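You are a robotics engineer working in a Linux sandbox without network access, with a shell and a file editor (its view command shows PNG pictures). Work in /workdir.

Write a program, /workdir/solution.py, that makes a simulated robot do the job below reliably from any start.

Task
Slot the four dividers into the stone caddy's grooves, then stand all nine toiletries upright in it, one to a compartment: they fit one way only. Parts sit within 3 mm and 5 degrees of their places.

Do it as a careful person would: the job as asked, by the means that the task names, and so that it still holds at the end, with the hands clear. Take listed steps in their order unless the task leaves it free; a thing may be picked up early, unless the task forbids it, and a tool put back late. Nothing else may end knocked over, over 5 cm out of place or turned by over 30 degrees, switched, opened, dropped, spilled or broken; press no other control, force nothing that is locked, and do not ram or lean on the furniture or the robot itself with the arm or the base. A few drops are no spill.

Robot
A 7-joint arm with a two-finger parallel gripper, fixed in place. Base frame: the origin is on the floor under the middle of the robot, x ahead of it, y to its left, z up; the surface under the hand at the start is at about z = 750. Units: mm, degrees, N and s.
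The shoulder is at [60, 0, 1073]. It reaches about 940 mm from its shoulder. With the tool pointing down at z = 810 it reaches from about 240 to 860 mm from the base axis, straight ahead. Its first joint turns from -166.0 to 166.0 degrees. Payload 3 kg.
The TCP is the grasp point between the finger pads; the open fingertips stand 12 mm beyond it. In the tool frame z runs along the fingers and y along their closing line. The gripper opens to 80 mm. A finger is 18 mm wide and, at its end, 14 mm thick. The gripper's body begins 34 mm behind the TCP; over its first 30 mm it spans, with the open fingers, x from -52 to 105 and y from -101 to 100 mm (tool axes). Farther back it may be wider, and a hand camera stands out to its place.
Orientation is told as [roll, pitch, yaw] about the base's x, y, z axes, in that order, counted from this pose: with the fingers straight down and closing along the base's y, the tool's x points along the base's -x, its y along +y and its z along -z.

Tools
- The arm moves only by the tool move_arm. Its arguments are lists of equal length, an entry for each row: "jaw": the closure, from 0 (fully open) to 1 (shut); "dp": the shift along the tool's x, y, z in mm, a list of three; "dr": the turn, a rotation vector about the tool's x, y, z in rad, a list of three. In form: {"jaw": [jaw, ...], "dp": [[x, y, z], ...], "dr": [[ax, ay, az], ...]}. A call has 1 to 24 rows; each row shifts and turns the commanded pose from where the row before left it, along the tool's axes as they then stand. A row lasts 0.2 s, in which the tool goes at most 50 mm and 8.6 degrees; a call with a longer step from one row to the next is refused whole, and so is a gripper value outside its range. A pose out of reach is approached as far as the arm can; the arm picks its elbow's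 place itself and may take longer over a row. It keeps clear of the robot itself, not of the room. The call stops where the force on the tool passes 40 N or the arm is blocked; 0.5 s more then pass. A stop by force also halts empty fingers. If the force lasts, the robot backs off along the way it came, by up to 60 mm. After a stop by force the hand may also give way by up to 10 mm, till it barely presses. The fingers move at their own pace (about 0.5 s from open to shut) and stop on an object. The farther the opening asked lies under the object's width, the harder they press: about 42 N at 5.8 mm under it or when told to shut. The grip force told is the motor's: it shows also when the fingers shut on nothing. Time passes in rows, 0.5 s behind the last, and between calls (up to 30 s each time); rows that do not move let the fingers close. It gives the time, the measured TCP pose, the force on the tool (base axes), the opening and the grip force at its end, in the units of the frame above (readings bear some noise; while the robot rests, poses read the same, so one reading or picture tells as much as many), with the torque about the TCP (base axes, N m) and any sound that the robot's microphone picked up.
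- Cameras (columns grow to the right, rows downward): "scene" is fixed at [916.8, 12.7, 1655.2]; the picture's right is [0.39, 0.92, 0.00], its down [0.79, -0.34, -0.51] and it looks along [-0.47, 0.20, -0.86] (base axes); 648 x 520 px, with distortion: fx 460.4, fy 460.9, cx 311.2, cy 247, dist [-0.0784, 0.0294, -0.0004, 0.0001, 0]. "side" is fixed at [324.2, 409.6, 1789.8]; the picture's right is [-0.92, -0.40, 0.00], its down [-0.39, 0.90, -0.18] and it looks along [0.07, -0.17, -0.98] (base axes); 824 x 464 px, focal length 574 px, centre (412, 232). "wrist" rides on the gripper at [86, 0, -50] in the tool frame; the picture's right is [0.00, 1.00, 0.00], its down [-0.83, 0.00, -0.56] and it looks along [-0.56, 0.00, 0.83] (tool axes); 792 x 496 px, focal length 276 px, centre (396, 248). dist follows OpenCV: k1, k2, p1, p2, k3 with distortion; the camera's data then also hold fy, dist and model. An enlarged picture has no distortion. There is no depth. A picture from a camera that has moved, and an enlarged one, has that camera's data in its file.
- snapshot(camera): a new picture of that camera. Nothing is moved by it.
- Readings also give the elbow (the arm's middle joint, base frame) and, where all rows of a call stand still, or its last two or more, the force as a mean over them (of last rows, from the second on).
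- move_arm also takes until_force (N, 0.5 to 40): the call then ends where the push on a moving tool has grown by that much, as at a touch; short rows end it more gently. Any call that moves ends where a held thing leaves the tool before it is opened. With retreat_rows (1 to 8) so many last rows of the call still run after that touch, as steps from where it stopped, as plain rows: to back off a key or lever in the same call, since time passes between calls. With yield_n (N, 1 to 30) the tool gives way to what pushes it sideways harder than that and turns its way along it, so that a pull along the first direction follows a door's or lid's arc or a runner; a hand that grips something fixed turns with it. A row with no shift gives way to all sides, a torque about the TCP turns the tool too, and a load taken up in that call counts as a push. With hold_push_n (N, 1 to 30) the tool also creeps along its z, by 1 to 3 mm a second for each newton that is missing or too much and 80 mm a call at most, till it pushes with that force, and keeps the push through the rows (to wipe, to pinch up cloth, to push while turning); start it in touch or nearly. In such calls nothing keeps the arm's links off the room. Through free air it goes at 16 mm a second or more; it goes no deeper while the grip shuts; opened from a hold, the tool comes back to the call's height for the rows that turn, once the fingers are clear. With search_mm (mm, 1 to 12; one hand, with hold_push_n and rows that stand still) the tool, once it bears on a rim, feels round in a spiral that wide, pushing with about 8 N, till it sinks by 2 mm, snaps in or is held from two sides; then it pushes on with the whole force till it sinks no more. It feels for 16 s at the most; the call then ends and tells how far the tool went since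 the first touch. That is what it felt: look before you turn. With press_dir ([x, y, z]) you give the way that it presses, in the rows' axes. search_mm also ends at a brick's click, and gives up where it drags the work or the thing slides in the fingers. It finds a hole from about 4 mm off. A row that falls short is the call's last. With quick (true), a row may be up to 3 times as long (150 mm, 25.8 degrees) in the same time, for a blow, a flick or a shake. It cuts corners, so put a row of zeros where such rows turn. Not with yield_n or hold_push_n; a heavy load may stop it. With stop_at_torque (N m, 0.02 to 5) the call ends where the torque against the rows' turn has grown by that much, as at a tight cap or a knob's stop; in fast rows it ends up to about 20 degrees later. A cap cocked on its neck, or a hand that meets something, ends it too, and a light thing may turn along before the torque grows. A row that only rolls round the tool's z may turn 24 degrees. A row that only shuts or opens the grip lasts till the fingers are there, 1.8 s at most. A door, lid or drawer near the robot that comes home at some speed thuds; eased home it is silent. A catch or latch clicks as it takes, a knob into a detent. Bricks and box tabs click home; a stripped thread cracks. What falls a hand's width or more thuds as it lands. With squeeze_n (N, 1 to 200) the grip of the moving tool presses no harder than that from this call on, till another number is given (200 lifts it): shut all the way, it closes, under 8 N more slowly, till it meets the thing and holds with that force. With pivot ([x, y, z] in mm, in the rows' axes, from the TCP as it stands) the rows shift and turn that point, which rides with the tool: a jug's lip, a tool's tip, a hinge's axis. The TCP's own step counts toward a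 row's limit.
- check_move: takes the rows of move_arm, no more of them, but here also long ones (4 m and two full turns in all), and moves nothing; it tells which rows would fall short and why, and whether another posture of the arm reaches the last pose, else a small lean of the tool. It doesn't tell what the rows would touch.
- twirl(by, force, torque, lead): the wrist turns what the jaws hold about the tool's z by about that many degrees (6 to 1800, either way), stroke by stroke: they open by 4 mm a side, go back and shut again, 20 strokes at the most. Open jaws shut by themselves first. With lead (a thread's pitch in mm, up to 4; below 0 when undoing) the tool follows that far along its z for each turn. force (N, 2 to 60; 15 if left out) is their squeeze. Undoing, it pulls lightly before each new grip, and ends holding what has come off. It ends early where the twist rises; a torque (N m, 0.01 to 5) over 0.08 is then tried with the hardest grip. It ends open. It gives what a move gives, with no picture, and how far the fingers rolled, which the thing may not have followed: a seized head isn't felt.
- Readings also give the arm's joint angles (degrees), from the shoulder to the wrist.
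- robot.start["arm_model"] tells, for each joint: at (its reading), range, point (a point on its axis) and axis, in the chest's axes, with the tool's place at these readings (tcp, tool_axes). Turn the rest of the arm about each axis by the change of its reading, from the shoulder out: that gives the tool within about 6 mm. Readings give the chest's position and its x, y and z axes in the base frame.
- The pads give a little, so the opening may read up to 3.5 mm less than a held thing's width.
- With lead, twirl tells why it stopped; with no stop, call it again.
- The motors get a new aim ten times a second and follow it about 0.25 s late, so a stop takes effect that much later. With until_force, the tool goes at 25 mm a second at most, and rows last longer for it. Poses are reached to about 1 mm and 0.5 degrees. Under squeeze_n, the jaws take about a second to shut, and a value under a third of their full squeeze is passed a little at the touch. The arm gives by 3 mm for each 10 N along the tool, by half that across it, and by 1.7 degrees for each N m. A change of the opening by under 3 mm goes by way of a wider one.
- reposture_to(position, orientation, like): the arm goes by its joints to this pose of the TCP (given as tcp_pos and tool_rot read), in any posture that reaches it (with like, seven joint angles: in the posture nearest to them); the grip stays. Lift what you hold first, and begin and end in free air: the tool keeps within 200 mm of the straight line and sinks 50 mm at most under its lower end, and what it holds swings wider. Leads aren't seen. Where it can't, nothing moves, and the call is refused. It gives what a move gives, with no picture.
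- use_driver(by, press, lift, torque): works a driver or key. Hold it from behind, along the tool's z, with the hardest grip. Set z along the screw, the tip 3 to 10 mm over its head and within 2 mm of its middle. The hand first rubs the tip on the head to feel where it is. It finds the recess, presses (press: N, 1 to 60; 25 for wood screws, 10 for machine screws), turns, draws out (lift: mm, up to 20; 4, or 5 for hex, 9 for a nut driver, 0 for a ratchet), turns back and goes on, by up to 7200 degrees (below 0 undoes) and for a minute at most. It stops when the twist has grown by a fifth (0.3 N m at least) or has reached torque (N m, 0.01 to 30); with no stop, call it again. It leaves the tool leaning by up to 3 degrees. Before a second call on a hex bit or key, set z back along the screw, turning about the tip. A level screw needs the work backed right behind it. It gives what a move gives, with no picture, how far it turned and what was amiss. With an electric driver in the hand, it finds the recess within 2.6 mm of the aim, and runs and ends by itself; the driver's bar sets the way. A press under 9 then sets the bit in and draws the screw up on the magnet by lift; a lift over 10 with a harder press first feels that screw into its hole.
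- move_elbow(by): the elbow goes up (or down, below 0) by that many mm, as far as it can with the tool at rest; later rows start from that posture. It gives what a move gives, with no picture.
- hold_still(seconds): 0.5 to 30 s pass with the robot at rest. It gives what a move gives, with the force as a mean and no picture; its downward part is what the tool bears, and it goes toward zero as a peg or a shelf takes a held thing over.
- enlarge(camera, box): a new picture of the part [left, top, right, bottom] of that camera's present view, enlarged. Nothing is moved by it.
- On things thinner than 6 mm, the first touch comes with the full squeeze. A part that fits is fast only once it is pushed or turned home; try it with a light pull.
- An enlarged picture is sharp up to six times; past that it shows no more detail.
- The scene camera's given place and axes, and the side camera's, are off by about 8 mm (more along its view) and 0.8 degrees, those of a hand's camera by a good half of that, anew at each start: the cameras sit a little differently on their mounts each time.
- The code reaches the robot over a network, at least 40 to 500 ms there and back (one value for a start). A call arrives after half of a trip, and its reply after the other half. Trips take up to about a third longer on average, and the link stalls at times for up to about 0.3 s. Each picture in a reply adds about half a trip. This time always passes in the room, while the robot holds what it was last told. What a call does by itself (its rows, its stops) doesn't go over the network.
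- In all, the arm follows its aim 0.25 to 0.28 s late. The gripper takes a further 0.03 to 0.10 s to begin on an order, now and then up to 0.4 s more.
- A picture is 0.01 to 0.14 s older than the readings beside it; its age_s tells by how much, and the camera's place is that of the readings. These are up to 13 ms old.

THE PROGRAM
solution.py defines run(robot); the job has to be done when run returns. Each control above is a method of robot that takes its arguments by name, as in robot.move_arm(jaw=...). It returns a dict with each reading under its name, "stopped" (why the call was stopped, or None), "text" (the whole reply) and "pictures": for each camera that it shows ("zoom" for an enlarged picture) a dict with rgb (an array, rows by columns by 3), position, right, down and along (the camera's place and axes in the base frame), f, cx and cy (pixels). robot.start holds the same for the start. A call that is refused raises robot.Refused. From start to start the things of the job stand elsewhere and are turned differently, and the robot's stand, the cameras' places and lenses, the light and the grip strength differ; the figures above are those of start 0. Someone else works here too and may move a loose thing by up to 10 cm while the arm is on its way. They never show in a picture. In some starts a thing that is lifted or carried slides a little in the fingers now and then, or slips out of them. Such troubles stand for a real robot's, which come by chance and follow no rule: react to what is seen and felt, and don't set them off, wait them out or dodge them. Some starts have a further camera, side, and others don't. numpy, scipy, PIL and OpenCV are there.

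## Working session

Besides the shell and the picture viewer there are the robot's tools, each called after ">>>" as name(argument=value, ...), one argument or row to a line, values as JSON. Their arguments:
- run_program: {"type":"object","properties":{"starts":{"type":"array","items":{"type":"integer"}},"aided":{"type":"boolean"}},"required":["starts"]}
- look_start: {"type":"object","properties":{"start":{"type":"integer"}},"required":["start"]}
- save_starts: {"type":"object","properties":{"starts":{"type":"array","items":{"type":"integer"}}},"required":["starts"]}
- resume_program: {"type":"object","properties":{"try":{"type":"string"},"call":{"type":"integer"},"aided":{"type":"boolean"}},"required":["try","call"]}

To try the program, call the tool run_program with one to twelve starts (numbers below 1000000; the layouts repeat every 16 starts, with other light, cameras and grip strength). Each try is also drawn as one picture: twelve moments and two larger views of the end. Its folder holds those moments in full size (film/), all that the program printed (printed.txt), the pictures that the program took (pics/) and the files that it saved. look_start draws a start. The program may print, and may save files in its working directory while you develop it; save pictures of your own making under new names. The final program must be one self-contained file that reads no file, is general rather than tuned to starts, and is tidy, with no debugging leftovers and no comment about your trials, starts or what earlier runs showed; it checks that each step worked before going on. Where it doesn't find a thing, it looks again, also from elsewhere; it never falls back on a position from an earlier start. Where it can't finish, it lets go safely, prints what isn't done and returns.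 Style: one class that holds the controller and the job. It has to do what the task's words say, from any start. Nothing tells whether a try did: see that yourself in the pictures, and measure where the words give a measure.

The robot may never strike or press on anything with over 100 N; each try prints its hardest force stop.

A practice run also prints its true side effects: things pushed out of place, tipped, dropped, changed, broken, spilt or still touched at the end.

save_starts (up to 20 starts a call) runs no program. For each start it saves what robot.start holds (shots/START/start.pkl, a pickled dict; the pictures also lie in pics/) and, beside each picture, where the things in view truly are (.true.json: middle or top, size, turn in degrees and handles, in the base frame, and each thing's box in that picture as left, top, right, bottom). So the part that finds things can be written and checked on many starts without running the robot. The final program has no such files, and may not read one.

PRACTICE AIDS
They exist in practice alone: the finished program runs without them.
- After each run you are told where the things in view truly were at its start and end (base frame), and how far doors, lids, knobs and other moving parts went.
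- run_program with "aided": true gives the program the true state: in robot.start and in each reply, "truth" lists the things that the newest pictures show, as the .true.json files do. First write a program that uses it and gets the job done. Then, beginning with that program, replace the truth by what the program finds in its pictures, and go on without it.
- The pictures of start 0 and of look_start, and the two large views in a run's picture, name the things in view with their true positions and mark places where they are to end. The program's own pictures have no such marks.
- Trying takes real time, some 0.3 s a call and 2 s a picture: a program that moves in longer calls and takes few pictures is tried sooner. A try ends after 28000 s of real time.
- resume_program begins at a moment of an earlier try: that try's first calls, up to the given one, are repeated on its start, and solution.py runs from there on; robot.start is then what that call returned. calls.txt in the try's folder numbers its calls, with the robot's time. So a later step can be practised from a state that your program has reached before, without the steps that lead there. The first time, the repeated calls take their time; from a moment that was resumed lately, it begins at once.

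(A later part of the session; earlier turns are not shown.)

```bash
cd /workdir && ls && wc -l src/*.py && cat src/a_geom.py
```

```text
base.py
build.sh
calib.pkl
data
dev_tail.py
ds.py
ed.py
exp1.py
harvest.py
main.py
mkcl.py
mkho.py
mkov.py
mont.py
pics
rec.py
runs
shapefit.py
shots
show.py
sol_007.py
sol_008.py
solution.py
src
src_v1
src_v2
start0
syn.sh
t_a.py
t_arm.py
t_b.py
t_dbg.py
t_h2.py
t_h3.py
t_hold.py
t_lab.py
t_plan.py
t_prop.py
t_see.py
t_see2.py
t_slide.py
t_stat.py
tab.py
v
vis0.py
  324 src/a_geom.py
  310 src/b_vision.py
  602 src/c_see.py
  438 src/d_plan.py
  189 src/e_job.py
 1863 total
"""Slot four dividers into the stone caddy, then stand nine toiletries in its compartments.

Everything is located by fitting its known shape to the wrist camera's pictures.  A pose is a
4 x 4 matrix in the base frame; lengths are in mm and angles in degrees.  The caddy's frame has x
along its long side, y away from the dividers' racks, and z = 0 on the work board.
"""
from types import SimpleNamespace as Record

import cv2
import numpy as np
from numpy.linalg import inv, norm
from scipy.spatial import KDTree
from scipy.spatial.transform import Rotation

# The work board and the caddy.
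TABLE_Z = 750.0
BOARD_THICKNESS = 9.0
BOARD_MIDDLE, BOARD_HALF = np.array([0.0, -50.0]), np.array([290.0, 140.0])
OUTER_HALF, INNER_HALF = np.array([85.0, 77.0]), np.array([73.0, 65.0])
FLOOR, RIM = 10.0, 40.0
GROOVES = ((-25.0, 39.0), (-35.0, 9.0))
GROOVE_MOUTH, GROOVE_DEPTH = 7.7, 5.0
DIVIDER_THICKNESS, DIVIDER_HEIGHT, CHAMFER = 4.0, 30.0, 1.5
DIVIDER_LENGTHS = (155.0, 139.0)
NOTCH_WIDTH = 5.0

# Regions round the caddy, as lower and upper corner: where loose things are looked for, where
# they may be set aside, and where the hand may go.
SEARCH_AREA = np.array([[-462.0, -202.0], [490.0, 270.0]])
SPARE_AREA = np.array([[-410.0, -190.0], [420.0, 240.0]])
HAND_AREA = np.array([[-492.0, -420.0], [540.0, 268.0]])
SAFE_HEIGHT = 146.0     # over the board: clears the tallest toiletry, wherever it stands
CARRY_CLEARANCE = 26.0
TIME_ALLOWED = 7000.0

# name: footprint, is round, body's height, edge radius, colour, cap's (diameter, top, colour)
TOILETRIES = {
    "cold cream jar": ((51, 51), True, 50, 2.0, "white", None),
    "lip balm": ((25, 25), True, 46, 2.0, "blue", (25, 64, "gold")),
    "soap carton": ((29, 51), False, 70, 0.8, "orange", None),
    "cotton bud box": ((43, 51), False, 80, 1.0, "teal", None),
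    "nail polish": ((29, 37), False, 42, 4.5, "purple", (15, 80, "white")),
    "scent bottle": ((43, 25), False, 62, 3.5, "yellow", (18, 90, "gold")),
    "rose water bottle": ((57, 25), False, 78, 4.5, "red", (20, 102, "white")),
    "talc tin": ((57, 37), False, 98, 5.0, "pink", (26, 114, "white")),
    "hair oil bottle": ((37, 37), True, 96, 4.0, "green", (20, 120, "yellow")),
}

# colour: hue, its tolerance, least and most saturation, with the caddy's stone taken as grey
COLOURS = {
    "white": (0, 900, -1.0, 0.24), "blue": (218, 28, 0.28, 2.0), "gold": (36, 24, 0.45, 2.0),
    "orange": (24, 14, 0.60, 2.0), "teal": (180, 32, 0.25, 2.0), "purple": (287, 32, 0.28, 2.0),
    "yellow": (46, 13, 0.60, 2.0), "red": (358, 15, 0.55, 2.0), "pink": (342, 27, 0.20, 0.58),
    "green": (112, 38, 0.30, 2.0), "wood": (25, 18, 0.33, 2.0),
}
LABELLED, LABEL_SIZE = ("red", "green", "yellow", "pink"), 45.0     # bodies with a paper label

# The arm: shoulder to elbow, elbow to wrist, and from the wrist across and along the tool's axis.
UPPER_ARM, FOREARM, WRIST_OFFSET, TOOL_LENGTH = 326.6, 392.8, 88.0, 207.0
UPPER_ARM_BEND, FOREARM_BEND = 14.6, 12.1
EASY_SPAN, FULL_SPAN = 704.0, 718.5
ROLL_RANGE = (-200.0, 110.0)
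FULL_OPENING, PICK_SLACK, RELEASE_SLACK = 80.0, 12.0, 7.0
FINGERTIPS = np.array([[-9.0, 0.0, 12.0], [9.0, 0.0, 12.0]])
# Grips: how far the tool leans about its closing line, and how far it stops short.
PITCHES = [(pitch, 0) for pitch in (0, -10, 10, -20, 20, -30, 30, -38, 38, -45, 45, -53, 53)]
PITCHES += [(-50, 5), (50, 5)]
# How far a thing may have slid along and swung about the tool's axes, between the pads.
IN_HAND, UNMOVED = (1.5, 0.2, 1.5, 0.1, 1.5, 0.1), (0.1, 0.1, 0.1, 0.05, 0.05, 0.05)
# The merit of a fit, from 0 to 1: enough to look closer, to confirm a pose, to take a new one.
HINTED, CONFIRMED, FOUND = 0.17, 0.38, 0.5
UP = np.array([0.0, 0.0, 1.0])
DOWN = np.diag([-1.0, 1.0, -1.0, 1.0])


# ---------------------------------------------------------------- poses and solids

def shift(*offset):
    pose = np.eye(4)
    pose[:3, 3] = np.ravel(offset)
    return pose


def spin(vector):
    """The turn by a rotation vector in degrees."""
    pose = np.eye(4)
    pose[:3, :3] = cv2.Rodrigues(np.radians(np.asarray(vector, float)))[0]
    return pose


def turn(axis, degrees):
    return spin(np.eye(3)["xyz".index(axis)] * degrees)


def turn_of(pose):
    """The rotation vector of a pose, in degrees."""
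    return Rotation.from_matrix(pose[:3, :3]).as_rotvec(degrees=True)


def apply(pose, points):
    return np.asarray(points, float) @ pose[:3, :3].T + pose[:3, 3]


def unit(vectors):
    return vectors / (norm(vectors, axis=-1, keepdims=True) + 1e-12)


def raised(pose, height):
    return shift(0, 0, height) @ pose


def placed(pose, point, where):
    """The pose shifted so that its own `point` comes to lie at `where`."""
    return shift(where - apply(pose, point)) @ pose


def flipped(thing, pose, axis):
    """A thing's pose after half a turn about one of its own axes, through its middle."""
    return pose @ placed(turn(axis, 180), thing.middle, thing.middle)


def pointing_down(closing):
    """The tool's axes for a closing line, with the fingers as near to straight down as may be."""
    frame, under = np.eye(4), unit(closing * closing[2] - UP)
    frame[:3, :3] = np.c_[np.cross(closing, under), closing, under]
    return frame


def angle_between(a, b):
    return np.degrees(np.arccos(np.clip(np.sum(a * b, axis=-1), -1, 1)))


def bearing(vector):
    return np.degrees(np.arctan2(vector[1], vector[0]))


def wrapped(degrees):
    return (degrees + 180) % 360 - 180


def twist_of(tool):
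    """How far a tool that points more or less down is turned about the vertical."""
    upright = tool @ DOWN
    return bearing((upright[0, 0] + upright[1, 1], upright[1, 0] - upright[0, 1]))


def ramp(value, zero, one):
    return np.clip((value - zero) / (one - zero), 0, 1)


def lattice(*axes):
    """Every combination of the given coordinates, the first one running slowest."""
    return np.stack(np.meshgrid(*axes, indexing="ij"), -1).reshape(-1, len(axes)).astype(float)


def square(radius, step=3.0):
    """Level offsets that fill a square."""
    return lattice(*[np.arange(-radius, radius + 1, step)] * 2, [0])


def solid(x, y, z, round=False, edge=0.0, colour=None):
    """A box, or a cylinder along z, given by its extents; `core` is it without the edge radius."""
    low, high = np.array([sorted(x), sorted(y), sorted(z)], float).T
    mid, half = (low + high) / 2, (high - low) / 2
    if round:
        angles = np.radians(np.arange(0, 360, 7.5))
        corners = np.array([(np.cos(a), np.sin(a), end) for a in angles for end in (-1, 1)])
    else:
        corners = lattice((-1, 1), (-1, 1), (-1, 1))
    return Record(mid=mid, half=half, round=round, edge=edge, colour=colour,
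                  core=mid + corners * (half - edge))


def skin(part):
    """Points at most 7 mm apart all over a solid."""
    points = lattice(*[np.linspace(-1, 1, int(half / 3.5) + 2) for half in part.half])
    points = points[np.abs(points).max(1) == 1]
    if part.round:
        points[:, :2] = unit(points[:, :2]) * np.abs(points[:, :2]).max(1, keepdims=True)
    return part.mid + points * part.half


def gaps(parts, points):
    """How far each point is at least from the solids; below zero inside them."""
    least = np.full(len(points), np.inf)
    for part in parts:
        offset = np.abs(points - part.mid)
        if part.round:
            offset[:, :2] = np.hypot(offset[:, :1], offset[:, 1:2])
        least = np.minimum(least, (offset - part.half).max(1))
    return least


def first_hits(eye, points, screens, margin):
    """At what share of their length the rays from the eye to the points meet one of the screens,
    a list of (pose, solid)."""
    if not screens or not len(points):
        return np.full(len(points), np.inf)
    frames = np.array([shift(-part.mid) @ inv(pose) for pose, part in screens])
    half = np.array([part.half for _, part in screens])[:, None] + margin
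    rounds = np.array([part.round for _, part in screens])
    start = (frames[:, :3, :3] @ eye + frames[:, :3, 3])[:, None]
    ray = (points - eye) @ frames[:, :3, :3].transpose(0, 2, 1) + 1e-9
    enter, leave = (-np.sign(ray) * half - start) / ray, (np.sign(ray) * half - start) / ray
    if rounds.any():
        foot, along = start[rounds, :, :2], ray[rounds, :, :2]
        a, b = (along ** 2).sum(2), (foot * along).sum(2)
        root = np.sqrt(np.maximum(b * b - a * ((foot ** 2).sum(2) - half[rounds, :, 0] ** 2), 0))
        enter[rounds, :, :2] = ((-b - root) / a)[..., None]
        leave[rounds, :, :2] = ((-b + root) / a)[..., None]
    enter, leave = enter.max(2), leave.min(2)
    return np.where((enter < leave) & (leave > 0), enter, np.inf).min(0)


def screened(eye, points, screens, margin):
    """Which points the screens hide from the eye."""
    return first_hits(eye, points, screens, margin) < 1 - 1.5 / norm(points - eye, axis=1)


def fingers(opening):
    """The fingers' solids in the tool's frame."""
    steps = ((0, 14, -8, 12, 9), (6, 21, -21, -8, 10), (12, 27, -34, -18, 11))
    return [solid((-wide, wide), (side * (opening / 2 + inner), side * (opening / 2 + outer)),
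                  (back, front))
            for side in (-1, 1) for inner, outer, back, front, wide in steps]


# The rest of the hand in the tool's frame: palm, its back, block, camera, stalk and wrist.
PALM = [solid((-25, 25), (-102, 102), (-60, -34)), solid((-32, 32), (-104, 104), (-125, -60)),
        solid((-52, -25), (-18, 18), (-98, -52)), solid((76, 116), (-15, 15), (-86, -46)),
        solid((25, 80), (-6, 6), (-110, -68)), solid((-50, 50), (-50, 50), (-260, -105))]
PALM_SKIN = np.vstack([points for part in PALM for points in (part.core, skin(part)[::5])])
FINGER_SKIN = np.vstack([skin(part) for part in fingers(1.0)])
WRIST_CAMERA = shift(86.1, 0, -49.6) @ turn("y", -34.2) @ turn("z", 90)
CADDY_WALLS = (
    [solid((s * INNER_HALF[0], s * OUTER_HALF[0]), (-OUTER_HALF[1], OUTER_HALF[1]), (0, RIM))
     for s in (-1, 1)]
    + [solid((-OUTER_HALF[0], OUTER_HALF[0]), (s * INNER_HALF[1], s * OUTER_HALF[1]), (0, RIM))
       for s in (-1, 1)])
CADDY_SKIN = np.vstack([skin(wall) for wall in CADDY_WALLS])
RACK_SKIN = np.vstack([skin(solid((s * 43, s * 58), (-11, 11), (0, 12))) for s in (-1, 1)])
# The far corners of the work area, which belong to the crockery and the towel tray.
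KEEP_OUT = [solid((383, 700), (90, 400), (-10, 95)), solid((-500, -262), (145, 400), (-10, 22))]


def hand_skin(opening):
    spread = np.sign(FINGER_SKIN) * (0, opening / 2, 0)
    return np.vstack([FINGER_SKIN + spread, PALM_SKIN])


def rim_edges(outer):
    """Points and directions along the caddy's rim: inside and round the grooves, or outside."""
    points, directions = [], []
    for axis in (0, 1):
        end, wall = (OUTER_HALF if outer else INNER_HALF)[[axis, 1 - axis]]
        corners = [(-end, wall)]
        for groove in () if outer else GROOVES[axis]:
            left, right = groove - GROOVE_MOUTH / 2, groove + GROOVE_MOUTH / 2
            corners += [(left, wall), (left, wall + GROOVE_DEPTH),
                        (right, wall + GROOVE_DEPTH), (right, wall)]
        for side in (-1, 1):
            line = (np.array(corners + [(end, wall)]) * (1, side))[:, [axis, 1 - axis]]
            for a, b in zip(line, line[1:]):
                length = norm(b - a)
                for along in np.linspace(1.5, length - 1.5, max(2, int(length / 2.5))):
                    points.append([*(a + unit(b - a) * along), RIM])
                    directions.append([*unit(b - a), 0])
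    return np.array(points), np.array(directions)


def compartments(axis):
    """The middle and the width of the caddy's three columns (axis 0) or rows (axis 1)."""
    first, second = GROOVES[axis]
    half = DIVIDER_THICKNESS / 2
    spans = ((-INNER_HALF[axis], first - half), (first + half, second - half),
             (second + half, INNER_HALF[axis]))
    return [((low + high) / 2, high - low) for low, high in spans]


def make_thing(name, parts, round, seats, notches=()):
    """A loose thing: its frame stands under its foot, `seats` are its places in the caddy.

    `pose` is None while it isn't known, and `lost_at` is where it last slipped from the fingers.
    `way_known` tells that its ends have been told apart.
    """
    height = parts[-1].mid[2] + parts[-1].half[2]
    return Record(name=name, parts=parts, round=round, seats=np.array(seats), notches=notches,
                  height=height, middle=height / 2 * UP,
                  skin=np.vstack([skin(part) for part in parts]),
                  pose=None, lost_at=None, way_known=False, doubted=False)


def make_dividers():
    """The long dividers, which go in first with their notches up, and then the short ones."""
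    dividers = []
    for axis, (name, length) in enumerate(zip(("long", "short"), DIVIDER_LENGTHS)):
        end, half = length / 2, DIVIDER_THICKNESS / 2
        body = solid((-end, end), (-half, half), (0, DIVIDER_HEIGHT), colour="wood")
        body.core = np.vstack([
            lattice((-end, end), (-half, half), (CHAMFER, DIVIDER_HEIGHT - CHAMFER)),
            lattice((CHAMFER - end, end - CHAMFER), (-half, half), (0, DIVIDER_HEIGHT))])
        seats = [shift(0, groove, FLOOR) if axis == 0 else shift(groove, 0, FLOOR) @ turn("z", 90)
                 for groove in GROOVES[1 - axis]]
        notch_level = DIVIDER_HEIGHT * (0.75, 0.25)[axis]
        notches = [np.array([groove, 0, notch_level]) for groove in GROOVES[axis]]
        dividers += [make_thing(name + " divider", [body], False, seats, notches) for _ in seats]
    return dividers


def make_toiletries():
    """The toiletries, shortest first, each with the tightest compartment that takes it."""
    toiletries = []
    for name, ((width, depth), round, height, edge, colour, cap) in TOILETRIES.items():
        parts = [solid((-width / 2, width / 2), (-depth / 2, depth / 2), (0, height),
                       round, edge, colour)]
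        if cap:
            across = (-cap[0] / 2, cap[0] / 2)
            parts.append(solid(across, across, (height, cap[1]), True, 1.2, cap[2]))
        x, y = (min((room, middle) for middle, room in compartments(axis) if room > size)[1]
                for axis, size in enumerate((width, depth)))
        seats = [shift(x, y, FLOOR) @ turn("z", yaw) for yaw in range(0, 360, 15 if round else 180)]
        toiletries.append(make_thing(name, parts, round, seats))
    return sorted(toiletries, key=lambda thing: thing.height)
```

```bash
cd /workdir && cat src/d_plan.py
```

```text
    # ------------------------------------------------------------ moving

    def take_reply(self, reply):
        self.reply, self.width = reply, reply["width"]
        self.wrench = np.r_[reply.get("mean force", reply["force"]), reply["ft_torque"]]
        pose = shift(reply["tcp_pos"])
        pose[:3, :3] = Rotation.from_euler("xyz", reply["tool_rot"], degrees=True).as_matrix()
        self.tool = pose @ DOWN

    def set_opening(self, opening):
        jaw = float(np.clip(1 - opening / FULL_OPENING, 0, 1))
        if jaw == self.jaw:
            return
        self.jaw, still = jaw, [[0, 0, 0]] * 2
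        for _ in range(3):
            self.take_reply(self.robot.move_arm(jaw=[jaw] * 2, dp=still, dr=still))
            if not self.reply["stopped"]:
                return
            self.aim = self.tool

    def follow(self, poses, step=40.0, **guard):
        """Move the tool through the poses.  Returns False if a guarded move met something."""
        path = [self.aim]
        for pose in poses:
            start = path[-1]
            stride, swing = pose[:3, 3] - start[:3, 3], turn_of(inv(start) @ pose)
            count = int(np.ceil(max(norm(stride) / step, norm(swing) / 8.3) - 1e-3))
            path += [shift(stride * k / count) @ start @ spin(swing * k / count)
                     for k in range(1, count + 1)]
        if len(path) > 1 and not guard:
            path += path[-1:] * 3       # rows that stand still, in which the arm catches up
        for first in range(0, len(path) - 1, 24):
            stretch = path[first:first + 25]
            rows = [inv(a) @ b for a, b in zip(stretch, stretch[1:])]
            self.take_reply(self.robot.move_arm(
                jaw=[self.jaw] * len(rows), dp=[row[:3, 3].tolist() for row in rows],
                dr=[np.radians(turn_of(row)).tolist() for row in rows], **guard))
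            error, stopped = inv(stretch[-1]) @ self.tool, self.reply["stopped"]
            astray = norm(error[:3, 3]) > 12 or norm(turn_of(error)) > 5
            self.aim = self.tool if stopped or astray else stretch[-1]
            self.check_grip()
            if stopped and guard:
                way = unit((stretch[-1] - stretch[0])[:3, 3])
                self.aim = shift(way * (way @ (self.tool - stretch[0])[:3, 3])) @ stretch[0]
                return False
            if stopped or astray:
                raise RuntimeError(f"the arm didn't get there ({stopped})")
        return True

    def creep(self, tool):
        """A short step to a pose, in which the arm's steady error is learnt and allowed for."""
        self.follow([shift(self.trim) @ tool], 5)
        self.trim += 0.35 * (tool - self.tool)[:3, 3]

    def check_grip(self):
        thing = self.held
        if thing is not None:
            thing.pose = self.tool @ self.hold
            if self.width < DIVIDER_THICKNESS / 2:
                self.held, thing.pose, thing.lost_at = None, None, thing.pose
                raise RuntimeError(f"the {thing.name} slipped out of the fingers")

    def posture(self, tools):
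        """With the elbow up: the wrist's distance from the shoulder, the last joint's angle, and
        whether the joints keep within their ranges."""
        along, across = tools[..., :3, 2], tools[..., :3, 1]
        hub = tools[..., :3, 3] - TOOL_LENGTH * along - self.shoulder
        hinge = unit(np.cross(UP, hub))
        for _ in range(5):
            wrist = hub - WRIST_OFFSET * unit(np.cross(along, hinge))
            span, ahead = norm(wrist, axis=-1), unit(wrist * (1, 1, 0))
            reach = np.clip(span, 100, FULL_SPAN)
            upper, lower = (np.degrees(np.arccos((reach ** 2 + near ** 2 - far ** 2) / (2 * reach * near)))
                            for near, far in ((UPPER_ARM, FOREARM), (FOREARM, UPPER_ARM)))
            slope = 90 - angle_between(unit(wrist), UP)
            pitch = np.radians(slope - lower - FOREARM_BEND)[..., None]
            forearm, side = ahead * np.cos(pitch) + UP * np.sin(pitch), np.cross(UP, ahead)
            hinge = unit(np.cross(forearm, along))
            sense = np.sign(np.sum(hinge * side, -1) + 0.3)
            hinge = hinge * sense[..., None]
        roll = wrapped(45 + np.degrees(np.arctan2(np.sum(np.cross(hinge, across) * along, -1),
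                                                  np.sum(hinge * across, -1)))) - 45
        bend, swivel = sense * angle_between(forearm, along), angle_between(hinge, side)
        able = ((span < FULL_SPAN) & (roll > ROLL_RANGE[0]) & (roll < ROLL_RANGE[1])
                & (90 - slope - upper - UPPER_ARM_BEND < 96)
                & (upper + lower + UPPER_ARM_BEND + FOREARM_BEND < 168)
                & (bend > -22) & (swivel < 50 + 50 * ramp(bend, 10, 35)))
        return span, roll, able

    def within_reach(self, tool, span):
        """The pose drawn toward the robot till it is within reach and in the hand's area."""
        for _ in range(3):
            excess = max(self.posture(tool)[0] - span, 0)
            tool = shift(1.1 * excess * unit((self.shoulder - tool[:3, 3]) * (1, 1, 0))) @ tool
        corners = apply(inv(self.caddy) @ tool, PALM_SKIN)[:, :2]
        inward = (np.maximum(HAND_AREA[0] - corners.min(0), 0)
                  + np.minimum(HAND_AREA[1] - corners.max(0), 0))
        return shift(self.caddy[:3, :2] @ inward) @ tool

    def way_across(self, goal):
        """Poses from the tool's to the goal, turning the way round that the last joint allows."""
        ends = self.aim, goal
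        twists = [twist_of(end) for end in ends]
        swings = [turn_of(turn("z", -twist) @ end @ DOWN) for twist, end in zip(twists, ends)]
        azimuths = [bearing(end[:3, 3] - self.shoulder) for end in ends]
        allowed = azimuths[1] - azimuths[0] - self.posture(goal)[1] + self.reply["joint angles"][6]
        sweep = allowed + wrapped(twists[1] - twists[0] - allowed)
        stride, swing = goal[:3, 3] - self.aim[:3, 3], swings[1] - swings[0]
        count = int(max(norm(stride) / 36, np.hypot(sweep, norm(swing)) / 7.5)) + 1
        between = []
        for part in np.arange(1, count) / count:
            lean = 1 - ramp(abs(sweep), 15, 60) * ramp(abs(part - 0.5), 0.5, 0.25)
            between.append(shift(self.aim[:3, 3] + part * stride)
                           @ turn("z", twists[0] + part * sweep)
                           @ spin(lean * (swings[0] + part * swing)) @ DOWN)
        span = max(EASY_SPAN, *self.posture(np.array(ends))[0])
        return [self.aim] + [self.within_reach(pose, span) for pose in between] + [goal]

    def safe_levels(self, path):
        """The heights for the TCP along a path.  The empty hand keeps above all that may stand in
        its way.  A load is carried low, with room to slide and to swing down; it rises for the
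        things that it passes, and never sinks."""
        points = hand_skin(self.width)
        if self.held is None:
            tops = [apply(thing.pose, thing.skin)[:, 2].max() + 14
                    for thing in self.things if thing.pose is not None]
            top = max([self.caddy[2, 3] + SAFE_HEIGHT] + tops)
            return np.full(len(path), top - min((points @ pose[2, :3]).min() for pose in path))
        points, step = np.vstack([points, apply(self.hold, self.held.skin)]), 5.0

        def cells(spots):
            local = apply(inv(self.caddy), spots)[:, :2]
            return tuple(np.clip(local / step + 150, 0, 299).astype(int).T)

        tops = np.vstack([self.obstacles(self.held).points]
                         + [apply(self.caddy, skin(part)) for part in KEEP_OUT])
        heights = np.full((300, 300), self.caddy[2, 3] + 6, np.float32)
        np.maximum.at(heights, cells(tops), tops[:, 2])
        heights = cv2.dilate(heights, cv2.getStructuringElement(cv2.MORPH_ELLIPSE, (9, 9)))
        if any(thing.pose is None for thing in self.toiletries):
            heights = np.maximum(heights, self.caddy[2, 3] + SAFE_HEIGHT - CARRY_CLEARANCE)
        middle = apply(self.hold, self.held.middle)
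        levels = [(heights[cells(apply(pose, points))] - points @ pose[2, :3]).max()
                  + CARRY_CLEARANCE + 1.8 * norm(pose[:2, :3] @ middle) for pose in path]
        return np.maximum.accumulate([self.aim[2, 3]] + levels + levels[-1:])[2:]

    def rise(self, level=None):
        """Go straight up, slowly at first, to a level or else to the lowest safe one."""
        rise = (level or self.safe_levels([self.aim])[0]) - self.aim[2, 3]
        if rise > 2:
            self.follow([raised(self.aim, height) for height in (3, 8, 15, 23, 32, 45, 65)
                         if height < rise] + [raised(self.aim, rise)], 25)

    def travel(self, goal):
        """Rise, and go across to the goal or to the lowest safe pose above it."""
        path = self.way_across(goal)
        levels = self.safe_levels(path)
        self.rise(levels[0])
        self.follow([raised(pose, max(level - pose[2, 3], 0))
                     for pose, level in zip(path[1:], levels[1:])], 25 if self.held else 40)
        drift = inv(self.aim) @ self.tool       # relative steps let the true command wander off
        self.aim = self.aim @ shift(drift[:3, 3] / 2) @ spin(turn_of(drift) / 2)

    # ------------------------------------------------------------ planning

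    def seated(self, thing):
        """Whether a thing is known to be in its place in the caddy."""
        if thing.pose is None or thing is self.held or not thing.way_known:
            return False
        errors = inv(self.caddy @ thing.seats) @ thing.pose
        if thing.round:
            askew = angle_between(errors[:, :3, 2], UP)
        else:
            askew = Rotation.from_matrix(errors[:, :3, :3]).magnitude() * 180 / np.pi
        return bool(((norm(errors[:, :3, 3], axis=1) < 3.2) & (askew < 4.5)).any())

    def free_seats(self, thing):
        seats = self.caddy @ thing.seats
        for other in self.dividers:
            if other is not thing and other.name == thing.name and self.seated(other):
                seats = seats[norm(seats[:, :3, 3] - other.pose[:3, 3], axis=1) > 10]
        return seats

    def obstacles(self, thing):
        """Points on everything but the thing; `owners` index `loose` for what may be moved."""
        others = [other for other in self.things if other is not thing and other.pose is not None]
        loose = [other for other in others if not self.seated(other)]
        clouds = [np.vstack([apply(self.caddy, CADDY_SKIN), *self.racks]
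                            + [apply(other.pose, other.skin) for other in others
                               if self.seated(other)])]
        clouds += [apply(other.pose, other.skin) for other in loose]
        owners = np.repeat(np.arange(-1, len(loose)), [len(cloud) for cloud in clouds])
        return Record(points=np.vstack(clouds), owners=owners, loose=loose)

    def effort(self, tools, steepest):
        """What tool poses cost the arm; infinite where it can't take them."""
        span, _, able = self.posture(tools)
        tilt = angle_between(tools[..., :3, 2], -UP)
        cost = (tilt / 16) ** 2 + 12 * ramp(span, EASY_SPAN - 15, FULL_SPAN) ** 2
        return np.where(able & (tilt < steepest), cost, np.inf)

    def crowding(self, tool, opening, obstacles, grazing=False):
        """What it costs to lower the hand to a pose, and the loose things that are in its way.

        If `grazing`, the fingertips may touch the ground.
        """
        points = apply(tool, hand_skin(opening))
        local, heights = apply(inv(self.caddy), points), points[:, 2] - self.ground(points)
        heights[:len(FINGER_SKIN)] += 5 * grazing
        if (heights.min() < 2.5 or gaps(KEEP_OUT, local).min() < 5
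                or (local[:, :2] < HAND_AREA[0]).any() or (local[:, :2] > HAND_AREA[1]).any()):
            return np.inf, []
        near = apply(inv(tool), obstacles.points)
        close = (np.abs(near - (30, 0, -120)) < (100, 118, 146)).all(1)
        room, owners = gaps(fingers(opening) + PALM, near[close]), obstacles.owners[close]
        fixed, loose = (room[which].min(initial=99) for which in (owners < 0, owners >= 0))
        if fixed < 1.5:
            return np.inf, []
        blockers = [obstacles.loose[k] for k in np.unique(owners[(room < 5) & (owners >= 0)])]
        return 6 * ramp(fixed, 6, 1.5) + 6 * ramp(loose, 16, 5) + 100 * len(blockers), blockers

    def divider_pinches(self, thing):
        """Where to pinch a divider: (point, closing line, width, cost, whether fit for a seat)."""
        _, across, upward = thing.pose[:3, :3].T
        for along in (0, -7, 7, -14, 14, -35, 35, -56, 56):
            central = abs(along) + thing.parts[0].half[0] < 85
            for depth in (4, 0):
                for level in (DIVIDER_HEIGHT - depth, depth):
                    yield (apply(thing.pose, (along, 0, level)), across, DIVIDER_THICKNESS,
                           abs(along) / 14 + 4 - depth, central)
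            if abs(along) not in (7, 14):
                yield (apply(thing.pose, (along, 0, DIVIDER_HEIGHT / 2)), upward, DIVIDER_HEIGHT,
                       abs(along) / 28, True)

    def toiletry_pinches(self, thing):
        """Where to pinch a toiletry, in the same form: just under its uppermost faces."""
        axes = thing.pose[:3, :3].T
        vertical = np.abs(axes[:, 2]).argmax()
        top = axes[vertical] * np.sign(axes[vertical, 2])
        if thing.round and vertical != 2:
            for rise in (0, thing.parts[0].half[0] - 9):
                yield apply(thing.pose, thing.middle) + rise * UP, axes[2], thing.height, 5, False
        for part in thing.parts:
            rises = [(part.half[vertical] - depth, 0.015 * (12 - depth) ** 2)
                     for depth in (2, 7, 12)]
            if part.round and vertical == 2:
                lines = [(thing.pose[:3, :3] @ turn("z", yaw)[:3, 0], 2 * part.half[0], 0)
                         for yaw in range(0, 180, 15)]
            elif part.round:
                top, rises = UP, [(0, 0.0), (4, 0.3), (8, 1.0)]
                lines = [(unit(np.cross(axes[2], UP)), 2 * part.half[0], part.half[2])]
            else:
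                lines = [(axes[axis], 2 * part.half[axis], part.half[3 - axis - vertical])
                         for axis in range(3) if axis != vertical]
            for line, width, half_length in lines:
                extent = max(half_length - 14, 0) // 7
                for aside in 7 * np.arange(-extent, extent + 1):
                    point = apply(thing.pose, part.mid) + aside * unit(np.cross(line, top))
                    lever = norm(np.cross(point - apply(thing.pose, thing.parts[0].mid), top))
                    for rise, cost in rises:
                        yield point + rise * top, line, width, cost + (lever / 22) ** 2, True

    def grips(self, thing):
        """The ways to take hold of a thing where it is.

        A thing that lies askew may also be pinched with a level hand, which then squares it up.
        A grip is `exact` if it is known well enough to put the thing in a tight place.
        """
        pitches = np.array([turn("y", pitch) @ shift(0, 0, -short) for pitch, short in PITCHES])
        shorts = np.array(PITCHES)[:, 1]
        level, rows = self.levelled(thing, thing.pose) is not None, []
        pinches = self.divider_pinches(thing) if thing.notches else self.toiletry_pinches(thing)
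        for point, line, width, cost, exact in pinches:
            if width + PICK_SLACK > FULL_OPENING or abs(line[2]) > 0.82:
                continue
            for closing in (line, -line):
                square_on = shift(point) @ pointing_down(closing) @ pitches
                ways = [(square_on, 0)]
                if abs(closing[2]) > 0.1:
                    ways.append((shift(point) @ pointing_down(unit(closing * (1, 1, 0))) @ pitches,
                                 4 + 12 * abs(closing[2])))
                for tools, extra in ways:
                    for tool, square_tool, short in zip(tools, square_on, shorts):
                        lift = 0
                        if thing.notches and width == DIVIDER_HEIGHT:
                            tips = apply(tool, FINGERTIPS)[:, 2].min()
                            lift = max(self.ground(point) - 0.5 - tips, 0)
                        rows.append((raised(tool, lift), inv(raised(square_tool, lift)) @ thing.pose,
                                     width, cost + extra + short / 2, exact and level))
        tools, holds, widths, costs, exact = map(np.array, zip(*rows))
        costs = costs + self.effort(tools, 58)
        return Record(tools=tools, holds=holds, widths=widths, costs=costs, exact=exact)

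    def present_grip(self, exact):
        return Record(tools=self.tool[None], holds=self.hold[None], widths=np.array([self.width]),
                      costs=np.zeros(1), exact=np.array([exact]))

    def pick_opening(self, thing, tool, hold, width):
        """The opening with which the hand fits round a thing, as it is and as held; or None."""
        def fits(pose, span):
            return gaps(fingers(span + RELEASE_SLACK) + PALM, apply(pose, thing.skin)).min() > 1.9

        if fits(hold, width):
            for span in np.arange(width, FULL_OPENING - PICK_SLACK + 0.1, 8)[:5]:
                if fits(inv(tool) @ thing.pose, span):
                    return span + PICK_SLACK
        return None

    def best_move(self, thing, grips, targets, prices, exact=False, steepest=58):
        """The cheapest grip and target, with the things in the way; None if there is none."""
        rows = np.flatnonzero(np.isfinite(grips.costs) & (grips.exact | (not exact)))
        if not len(rows) or not len(targets):
            return None
        tools, holds, widths = grips.tools[rows], grips.holds[rows], grips.widths[rows]
        places = targets @ inv(holds)[:, None]
        totals = grips.costs[rows, None] + prices + self.effort(places, steepest)
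        totals += np.abs(self.posture(places)[1] - self.posture(tools)[1][:, None]) / 300
        obstacles, known, best, least = self.obstacles(thing), {}, None, np.inf
        for row in np.argsort(totals.min(1)):
            if totals[row].min() >= least:
                break
            width, opening, picking = widths[row], None, (0, [])
            grazing = bool(thing.notches) and width > DIVIDER_HEIGHT / 2
            if thing is not self.held:
                opening = self.pick_opening(thing, tools[row], holds[row], width)
                if opening is None:
                    continue
                picking = self.crowding(tools[row], opening, obstacles, grazing)
            for column in np.argsort(totals[row]):
                cost, place = totals[row, column] + picking[0], places[row, column]
                if cost >= least:
                    break
                key = (width, *np.round(place[:3] * (30, 30, 30, 1)).ravel())
                if key not in known:
                    known[key] = self.crowding(place, width + RELEASE_SLACK, obstacles, grazing)
                if cost + known[key][0] < least:
                    least = cost + known[key][0]
                    best = Record(thing=thing, approach=inv(thing.pose) @ tools[row],
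                                  hold=holds[row], width=width, opening=opening, cost=least,
                                  exact=exact, target=targets[column],
                                  blockers=picking[1] + known[key][1])
        return best

    def spare_poses(self, thing, rest, shunned):
        """Poses for a thing, turned from `rest` about the vertical, at the best free spots, and
        their prices.  A thing that is in the way has to go well clear of the `shunned` points."""
        shape = apply(rest, thing.skin) - apply(rest, thing.middle)
        radius = norm(shape[:, :2], axis=1).max()
        local = lattice(*[np.arange(low + radius, high - radius, 8) for low, high in SPARE_AREA.T], [0])
        off_edge = np.abs((np.abs(local[:, :2] - BOARD_MIDDLE) - BOARD_HALF).max(1))
        off_caddy = (np.abs(local[:, :2]) - OUTER_HALF).max(1)
        spots = apply(self.caddy, local)
        spots[:, 2] = self.ground(spots) - shape[:, 2].min()
        room = KDTree(self.obstacles(thing).points[:, :2]).query(spots[:, :2])[0] - radius
        prices = (8 * ramp(room, 110, 15) ** 2 + norm(spots - thing.pose[:3, 3], axis=1) / 120
                  + 8 * ramp(norm((spots - self.shoulder)[:, :2], axis=1), 620, 800)
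                  + 4 * ramp(local[:, 1] - radius, -140, -190))
        prices[(room < 15) | (off_edge < radius + 4) | (gaps(KEEP_OUT, local) < radius + 20)
               | (off_caddy < radius + (110 if len(shunned) else 15))] = np.inf
        for point in shunned:
            prices[norm((spots - point)[:, :2], axis=1) < 125 + radius] = np.inf
        poses, chosen = [], []
        while len(poses) < 180 and np.isfinite(prices.min()):
            spot = spots[prices.argmin()]
            poses += [placed(turn("z", yaw) @ rest, thing.middle, spot)
                      for yaw in range(0, 360, 30)]
            chosen += [prices.min()] * 12
            prices[norm(spots - spot, axis=1) < 50] = np.inf
        return np.array(poses), np.array(chosen)

    def leaning_poses(self, thing):
        """Poses, and their prices, of a divider that stands on an end and leans on the caddy.

        From there, unlike from lying flat, it can be gripped by its faces.
        """
        obstacles, poses, prices = self.obstacles(thing), [], []
        others = KDTree(obstacles.points[len(CADDY_SKIN):, :2])
        regrips = [shift(along, 0, DIVIDER_HEIGHT) @ turn("z", yaw) @ DOWN @ turn("y", pitch)
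                   for along in (-56, 56) for yaw in (0, 180) for pitch in (-45, 45)]
        for side, along in lattice(range(4), (-50, 0, 50)):
            foot = (self.caddy @ turn("z", 90 * side)
                    @ shift(OUTER_HALF[int(side) % 2] + 6.5, along, 0) @ turn("y", -4))
            if others.query(foot[:2, 3])[0] < 16:
                continue
            on_end = (foot @ shift(0, 0, thing.parts[0].half[0]) @ turn("z", 90) @ turn("y", 90)
                      @ shift(-thing.middle))
            for pose in [on_end] + [flipped(thing, on_end, axis) for axis in "xyz"]:
                tools = pose @ regrips
                efforts = self.effort(tools, 58)
                poses.append(pose)
                prices.append(min([efforts[k] + self.crowding(tools[k], 16, obstacles)[0]
                                   for k in np.flatnonzero(np.isfinite(efforts))], default=np.inf))
        return np.array(poses), np.array(prices)

    def relayings(self, thing, grips, shunned):
        """Moves that lay a thing down where the hand has room to stand it up."""
        step = 15 if thing.round else 180 if thing.notches else 90
        rests = [turn("x", 90) @ turn("z", roll) for roll in range(0, 360, step)]
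        rests += [turn("x", 180)] * bool(thing.notches)
        rests.sort(key=lambda rest: -rest[2, :3] @ thing.pose[2, :3])
        obstacles = self.obstacles(thing)
        for rest in rests[:1 if abs(thing.pose[2, 2]) < 0.5 else 3]:
            poses, prices = self.spare_poses(thing, rest, shunned)
            for index, pose in enumerate(poses):
                if norm(pose[:3] - thing.pose[:3]) < 20:
                    prices[index] = np.inf
                elif not len(shunned) and not thing.notches:
                    tool = (shift(apply(pose, (0, 0, thing.height - 12)) + 8 * UP)
                            @ turn("z", bearing(pose[:3, 2])) @ turn("y", 45) @ DOWN)
                    prices[index] += self.effort(tool, 58) + self.crowding(tool, 60, obstacles)[0]
            yield self.best_move(thing, grips, poses, prices + 60)

    def plan(self, thing, grips, shunned=()):
        """A move into the caddy.  Failing that, or if there are points to shun, one that stands
        the thing at a spare spot, or else one that makes it easier to stand it up."""
        if thing.way_known and not len(shunned):
            move = self.best_move(thing, grips, self.free_seats(thing), 0, True, 32)
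            if move is not None:
                return move
        moves = [self.best_move(thing, grips, *self.spare_poses(thing, np.eye(4), shunned))]
        if thing.pose[2, 2] < 0.95 and (moves[0] is None or moves[0].cost > 60):
            if thing.notches and not len(shunned):
                moves.append(self.best_move(thing, grips, *self.leaning_poses(thing), True))
            moves += self.relayings(thing, grips, shunned)
        return min(filter(None, moves), key=lambda move: move.cost, default=None)

    def next_move(self, thing, shunned=(), depth=3):
        """The move that brings a thing on, or first one that clears the way for it."""
        move = self.plan(thing, self.grips(thing), shunned)
        if move is None or not move.blockers:
            return move
        shunned = [*shunned, thing.pose[:3, 3], move.target[:3, 3]]
        for blocker in move.blockers if depth else ():
            clearing = self.next_move(blocker, shunned, depth - 1)
            if clearing is not None:
                return clearing
        return None
```

```bash
cd /workdir && cat src/e_job.py
```

```text
    # ------------------------------------------------------------ handling

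    def pick_up(self, move):
        """Take hold of a thing.  Returns False if a last look shows that something has changed."""
        thing = move.thing
        self.set_opening(FULL_OPENING)
        self.travel(thing.pose @ move.approach)
        if not self.review(thing):
            return False
        tool = thing.pose @ move.approach
        way_out = -pointing_down(tool[:3, 1])[:3, 2]
        clear = shift(way_out * (((apply(thing.pose, thing.skin) - tool[:3, 3]) @ way_out).max() + 20))
        self.set_opening(move.opening)
        self.follow([raised(clear @ tool, max(self.aim[2, 3] - (clear @ tool)[2, 3], 0))])
        if not (self.follow([clear @ tool], 15, until_force=6) and self.still_there(thing)
                and self.follow([shift(6 * way_out) @ tool], 15, until_force=6)):
            raise RuntimeError(f"the {thing.name} isn't clear to take where it was seen")
        self.trim, idle = np.zeros(3), None
        for distance in (4.2, 2.8, 1.4, 0):
            self.creep(shift(distance * way_out) @ tool)
            idle = self.wrench if idle is None else idle
            if (self.wrench - idle)[2] > 2:
                break
        self.set_opening(0)
        square_on = np.allclose(move.approach @ move.hold, np.eye(4), atol=0.01)
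        if self.width < DIVIDER_THICKNESS / 2 or square_on and abs(self.width - move.width + 1) > 3:
            thing.pose, thing.lost_at = None, thing.pose
            raise RuntimeError(f"the fingers didn't close on the {thing.name}")
        self.held = thing
        if not self.note_hold(move.hold, square_on):
            self.held, thing.pose, thing.lost_at = None, None, thing.pose
            raise RuntimeError(f"the {thing.name} doesn't sit in the fingers as it should")
        return True

    def lower(self, target):
        """Lower the held thing in short steps, giving way where it rubs, and stepping aside where
        it catches.  Tells if it has come to stand."""
        thing, aside = self.held, np.zeros(3)
        entry = RIM - FLOOR if self.ground(apply(target, thing.middle)) > self.caddy[2, 3] else 0

        def tool_at(height):
            return shift(aside + height * UP) @ target @ inv(self.hold)

        self.follow([tool_at(max(self.aim[2, 3] - tool_at(0)[2, 3], entry + 13))])
        if not self.follow([tool_at(entry + 12)], 10, until_force=6):
            return False
        self.trim, idle, hops = np.zeros(3), [], 0
        for height in (entry + 9.5, entry + 7, entry + 4.5):
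            self.creep(tool_at(height))
            idle.append(self.wrench)
        while hops < 9:
            height -= 3 if 4.5 < height < entry - 5 else 1.4
            self.creep(tool_at(height))
            force, torque = np.split(self.wrench - np.median(idle, 0), 2)
            sideways, points = force * (1, 1, 0), apply(thing.pose, thing.skin)
            foot = np.r_[points[:, :2].mean(0), points[:, 2].min()]
            tipping = np.cross(UP, torque - np.cross(foot - self.tool[:3, 3], force) / 1000)
            self.trim += 0.15 * sideways
            aside += 0.08 * sideways * (norm(sideways) > 0.8)
            left = thing.pose[2, 3] - target[2, 3]
            if force[2] < 2.2 + 0.3 * hops + 0.8 * norm(sideways) and norm(tipping) < 0.15:
                if height < -9:
                    return not entry and self.touch_down()
                continue
            centred = not thing.round or norm((thing.pose - target)[:2, 3]) < 1.6
            if not entry or (left < 2.5 and centred) or (left < 9 and hops > 3):
                return True
            hops += 1
            if left > 2.5:
                aside -= 0.7 * unit(tipping) * ramp(norm(tipping), 0.02, 0.07)
            if left > entry - 4 and hops > 2:
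                aside += apply(turn("z", 137 * hops), (0.35 * hops, 0, 0))
            height = left + 2.5
            self.creep(tool_at(height))
        return False

    def set_down(self, move):
        """Carry the held thing to its target and let go of it there."""
        thing, failures = self.held, 0
        for _ in range(6):
            self.travel(move.target @ inv(self.hold))
            seen = self.check_hold(0.08 if failures else 0.18)
            slide = self.hold @ inv(move.hold)
            swing = norm(turn_of(slide))
            if norm(slide[:3, 3]) > 4 or swing > 4 or (move.exact and not seen):
                move = self.plan(thing, self.present_grip(move.exact and seen and swing < 8))
                if move is None or move.blockers:
                    raise RuntimeError(f"the {thing.name} has shifted too far in the fingers")
            elif self.lower(move.target):
                self.let_go(move.target)
                return
            elif (failures := failures + 1) == 2:
                break
        raise RuntimeError(f"the {thing.name} doesn't go into its place")

    def let_go(self, target):
        """Open the fingers a little, rise, and see where the thing has come to rest."""
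        thing, self.held = self.held, None
        thing.pose = target
        cost = self.crowding(self.tool, self.width + 2 * RELEASE_SLACK, self.obstacles(thing))[0]
        self.set_opening(self.width + 0.7 + RELEASE_SLACK * (2 if cost < 4 else 1))
        self.rise()
        self.set_opening(FULL_OPENING)
        merit, thing.pose = self.refit(thing, [self.picture(apply(target, thing.skin))], 3)
        if merit < CONFIRMED or any(self.levelled(thing, pose) is None for pose in (target, thing.pose)):
            thing.pose, thing.lost_at = None, target
            self.study_closely(thing, target)
        for other in self.things:
            other.doubted = False

    def put_aside(self):
        """Put what is held down at a spare spot."""
        self.rise()
        self.check_hold()
        move = self.plan(self.held, self.present_grip(False))
        if move is not None and not move.blockers:
            self.set_down(move)

    def touch_down(self):
        """Sink slowly till the held thing or the hand meets something.  Tells if they did."""
        return not self.follow([raised(self.aim, TABLE_Z - self.aim[2, 3])], 2.5, until_force=3)

    def put_down_here(self):
        self.touch_down()
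        self.let_go(self.held.pose)

    def withdraw(self):
        self.set_opening(max(self.width + RELEASE_SLACK, FULL_OPENING * (1 - self.jaw)))
        self.rise()

    def recover(self):
        """After a setback: put down what is held, and get the hand clear."""
        for remedy in (self.put_aside, self.put_down_here, self.withdraw, self.withdraw):
            try:
                if (self.held is None) == (remedy == self.withdraw):
                    remedy()
            except (RuntimeError, self.robot.Refused) as setback:
                print(f"Setback: {setback}.")

    # ------------------------------------------------------------ the job

    def advance(self, thing):
        """Make one move toward putting a thing in its place.  Tells if there was one to make."""
        if not thing.way_known and thing.notches:
            self.study_closely(thing, thing.pose)
        elif not thing.way_known and self.levelled(thing, thing.pose) is not None:
            self.study_label(thing)
        move = self.next_move(thing)
        if move is None:
            print(f"There is no way to move the {thing.name}.")
        elif self.pick_up(move):
            self.set_down(move)
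        return move is not None

    def put_away(self, thing):
        """Work on a thing till it is seen in its place.  Tells if it got there."""
        unsure, lost = False, 0
        for _ in range(24):
            if self.reply["time"] > TIME_ALLOWED:
                break
            try:
                if unsure or len(self.missing()) > lost:
                    self.survey()
                    unsure, lost = False, len(self.missing())
                if thing.pose is None or self.seated(thing) or not self.advance(thing):
                    break
            except (RuntimeError, self.robot.Refused) as setback:
                print(f"Setback: {setback}.")
                self.recover()
                unsure = True
        return self.seated(thing)

    def run(self):
        if not self.find_caddy():
            print("Not done: the caddy wasn't found.")
            return
        for _ in range(3):
            if all(self.put_away(thing) for thing in self.dividers):
                for thing in self.toiletries:
                    self.put_away(thing)
            if all(self.seated(thing) for thing in self.things):
                print("Done: four dividers and nine toiletries are in the caddy.")
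                return
        print("Not in the caddy:", ", ".join(t.name for t in self.things if not self.seated(t)))


def run(robot):
    CaddyJob(robot).run()
```

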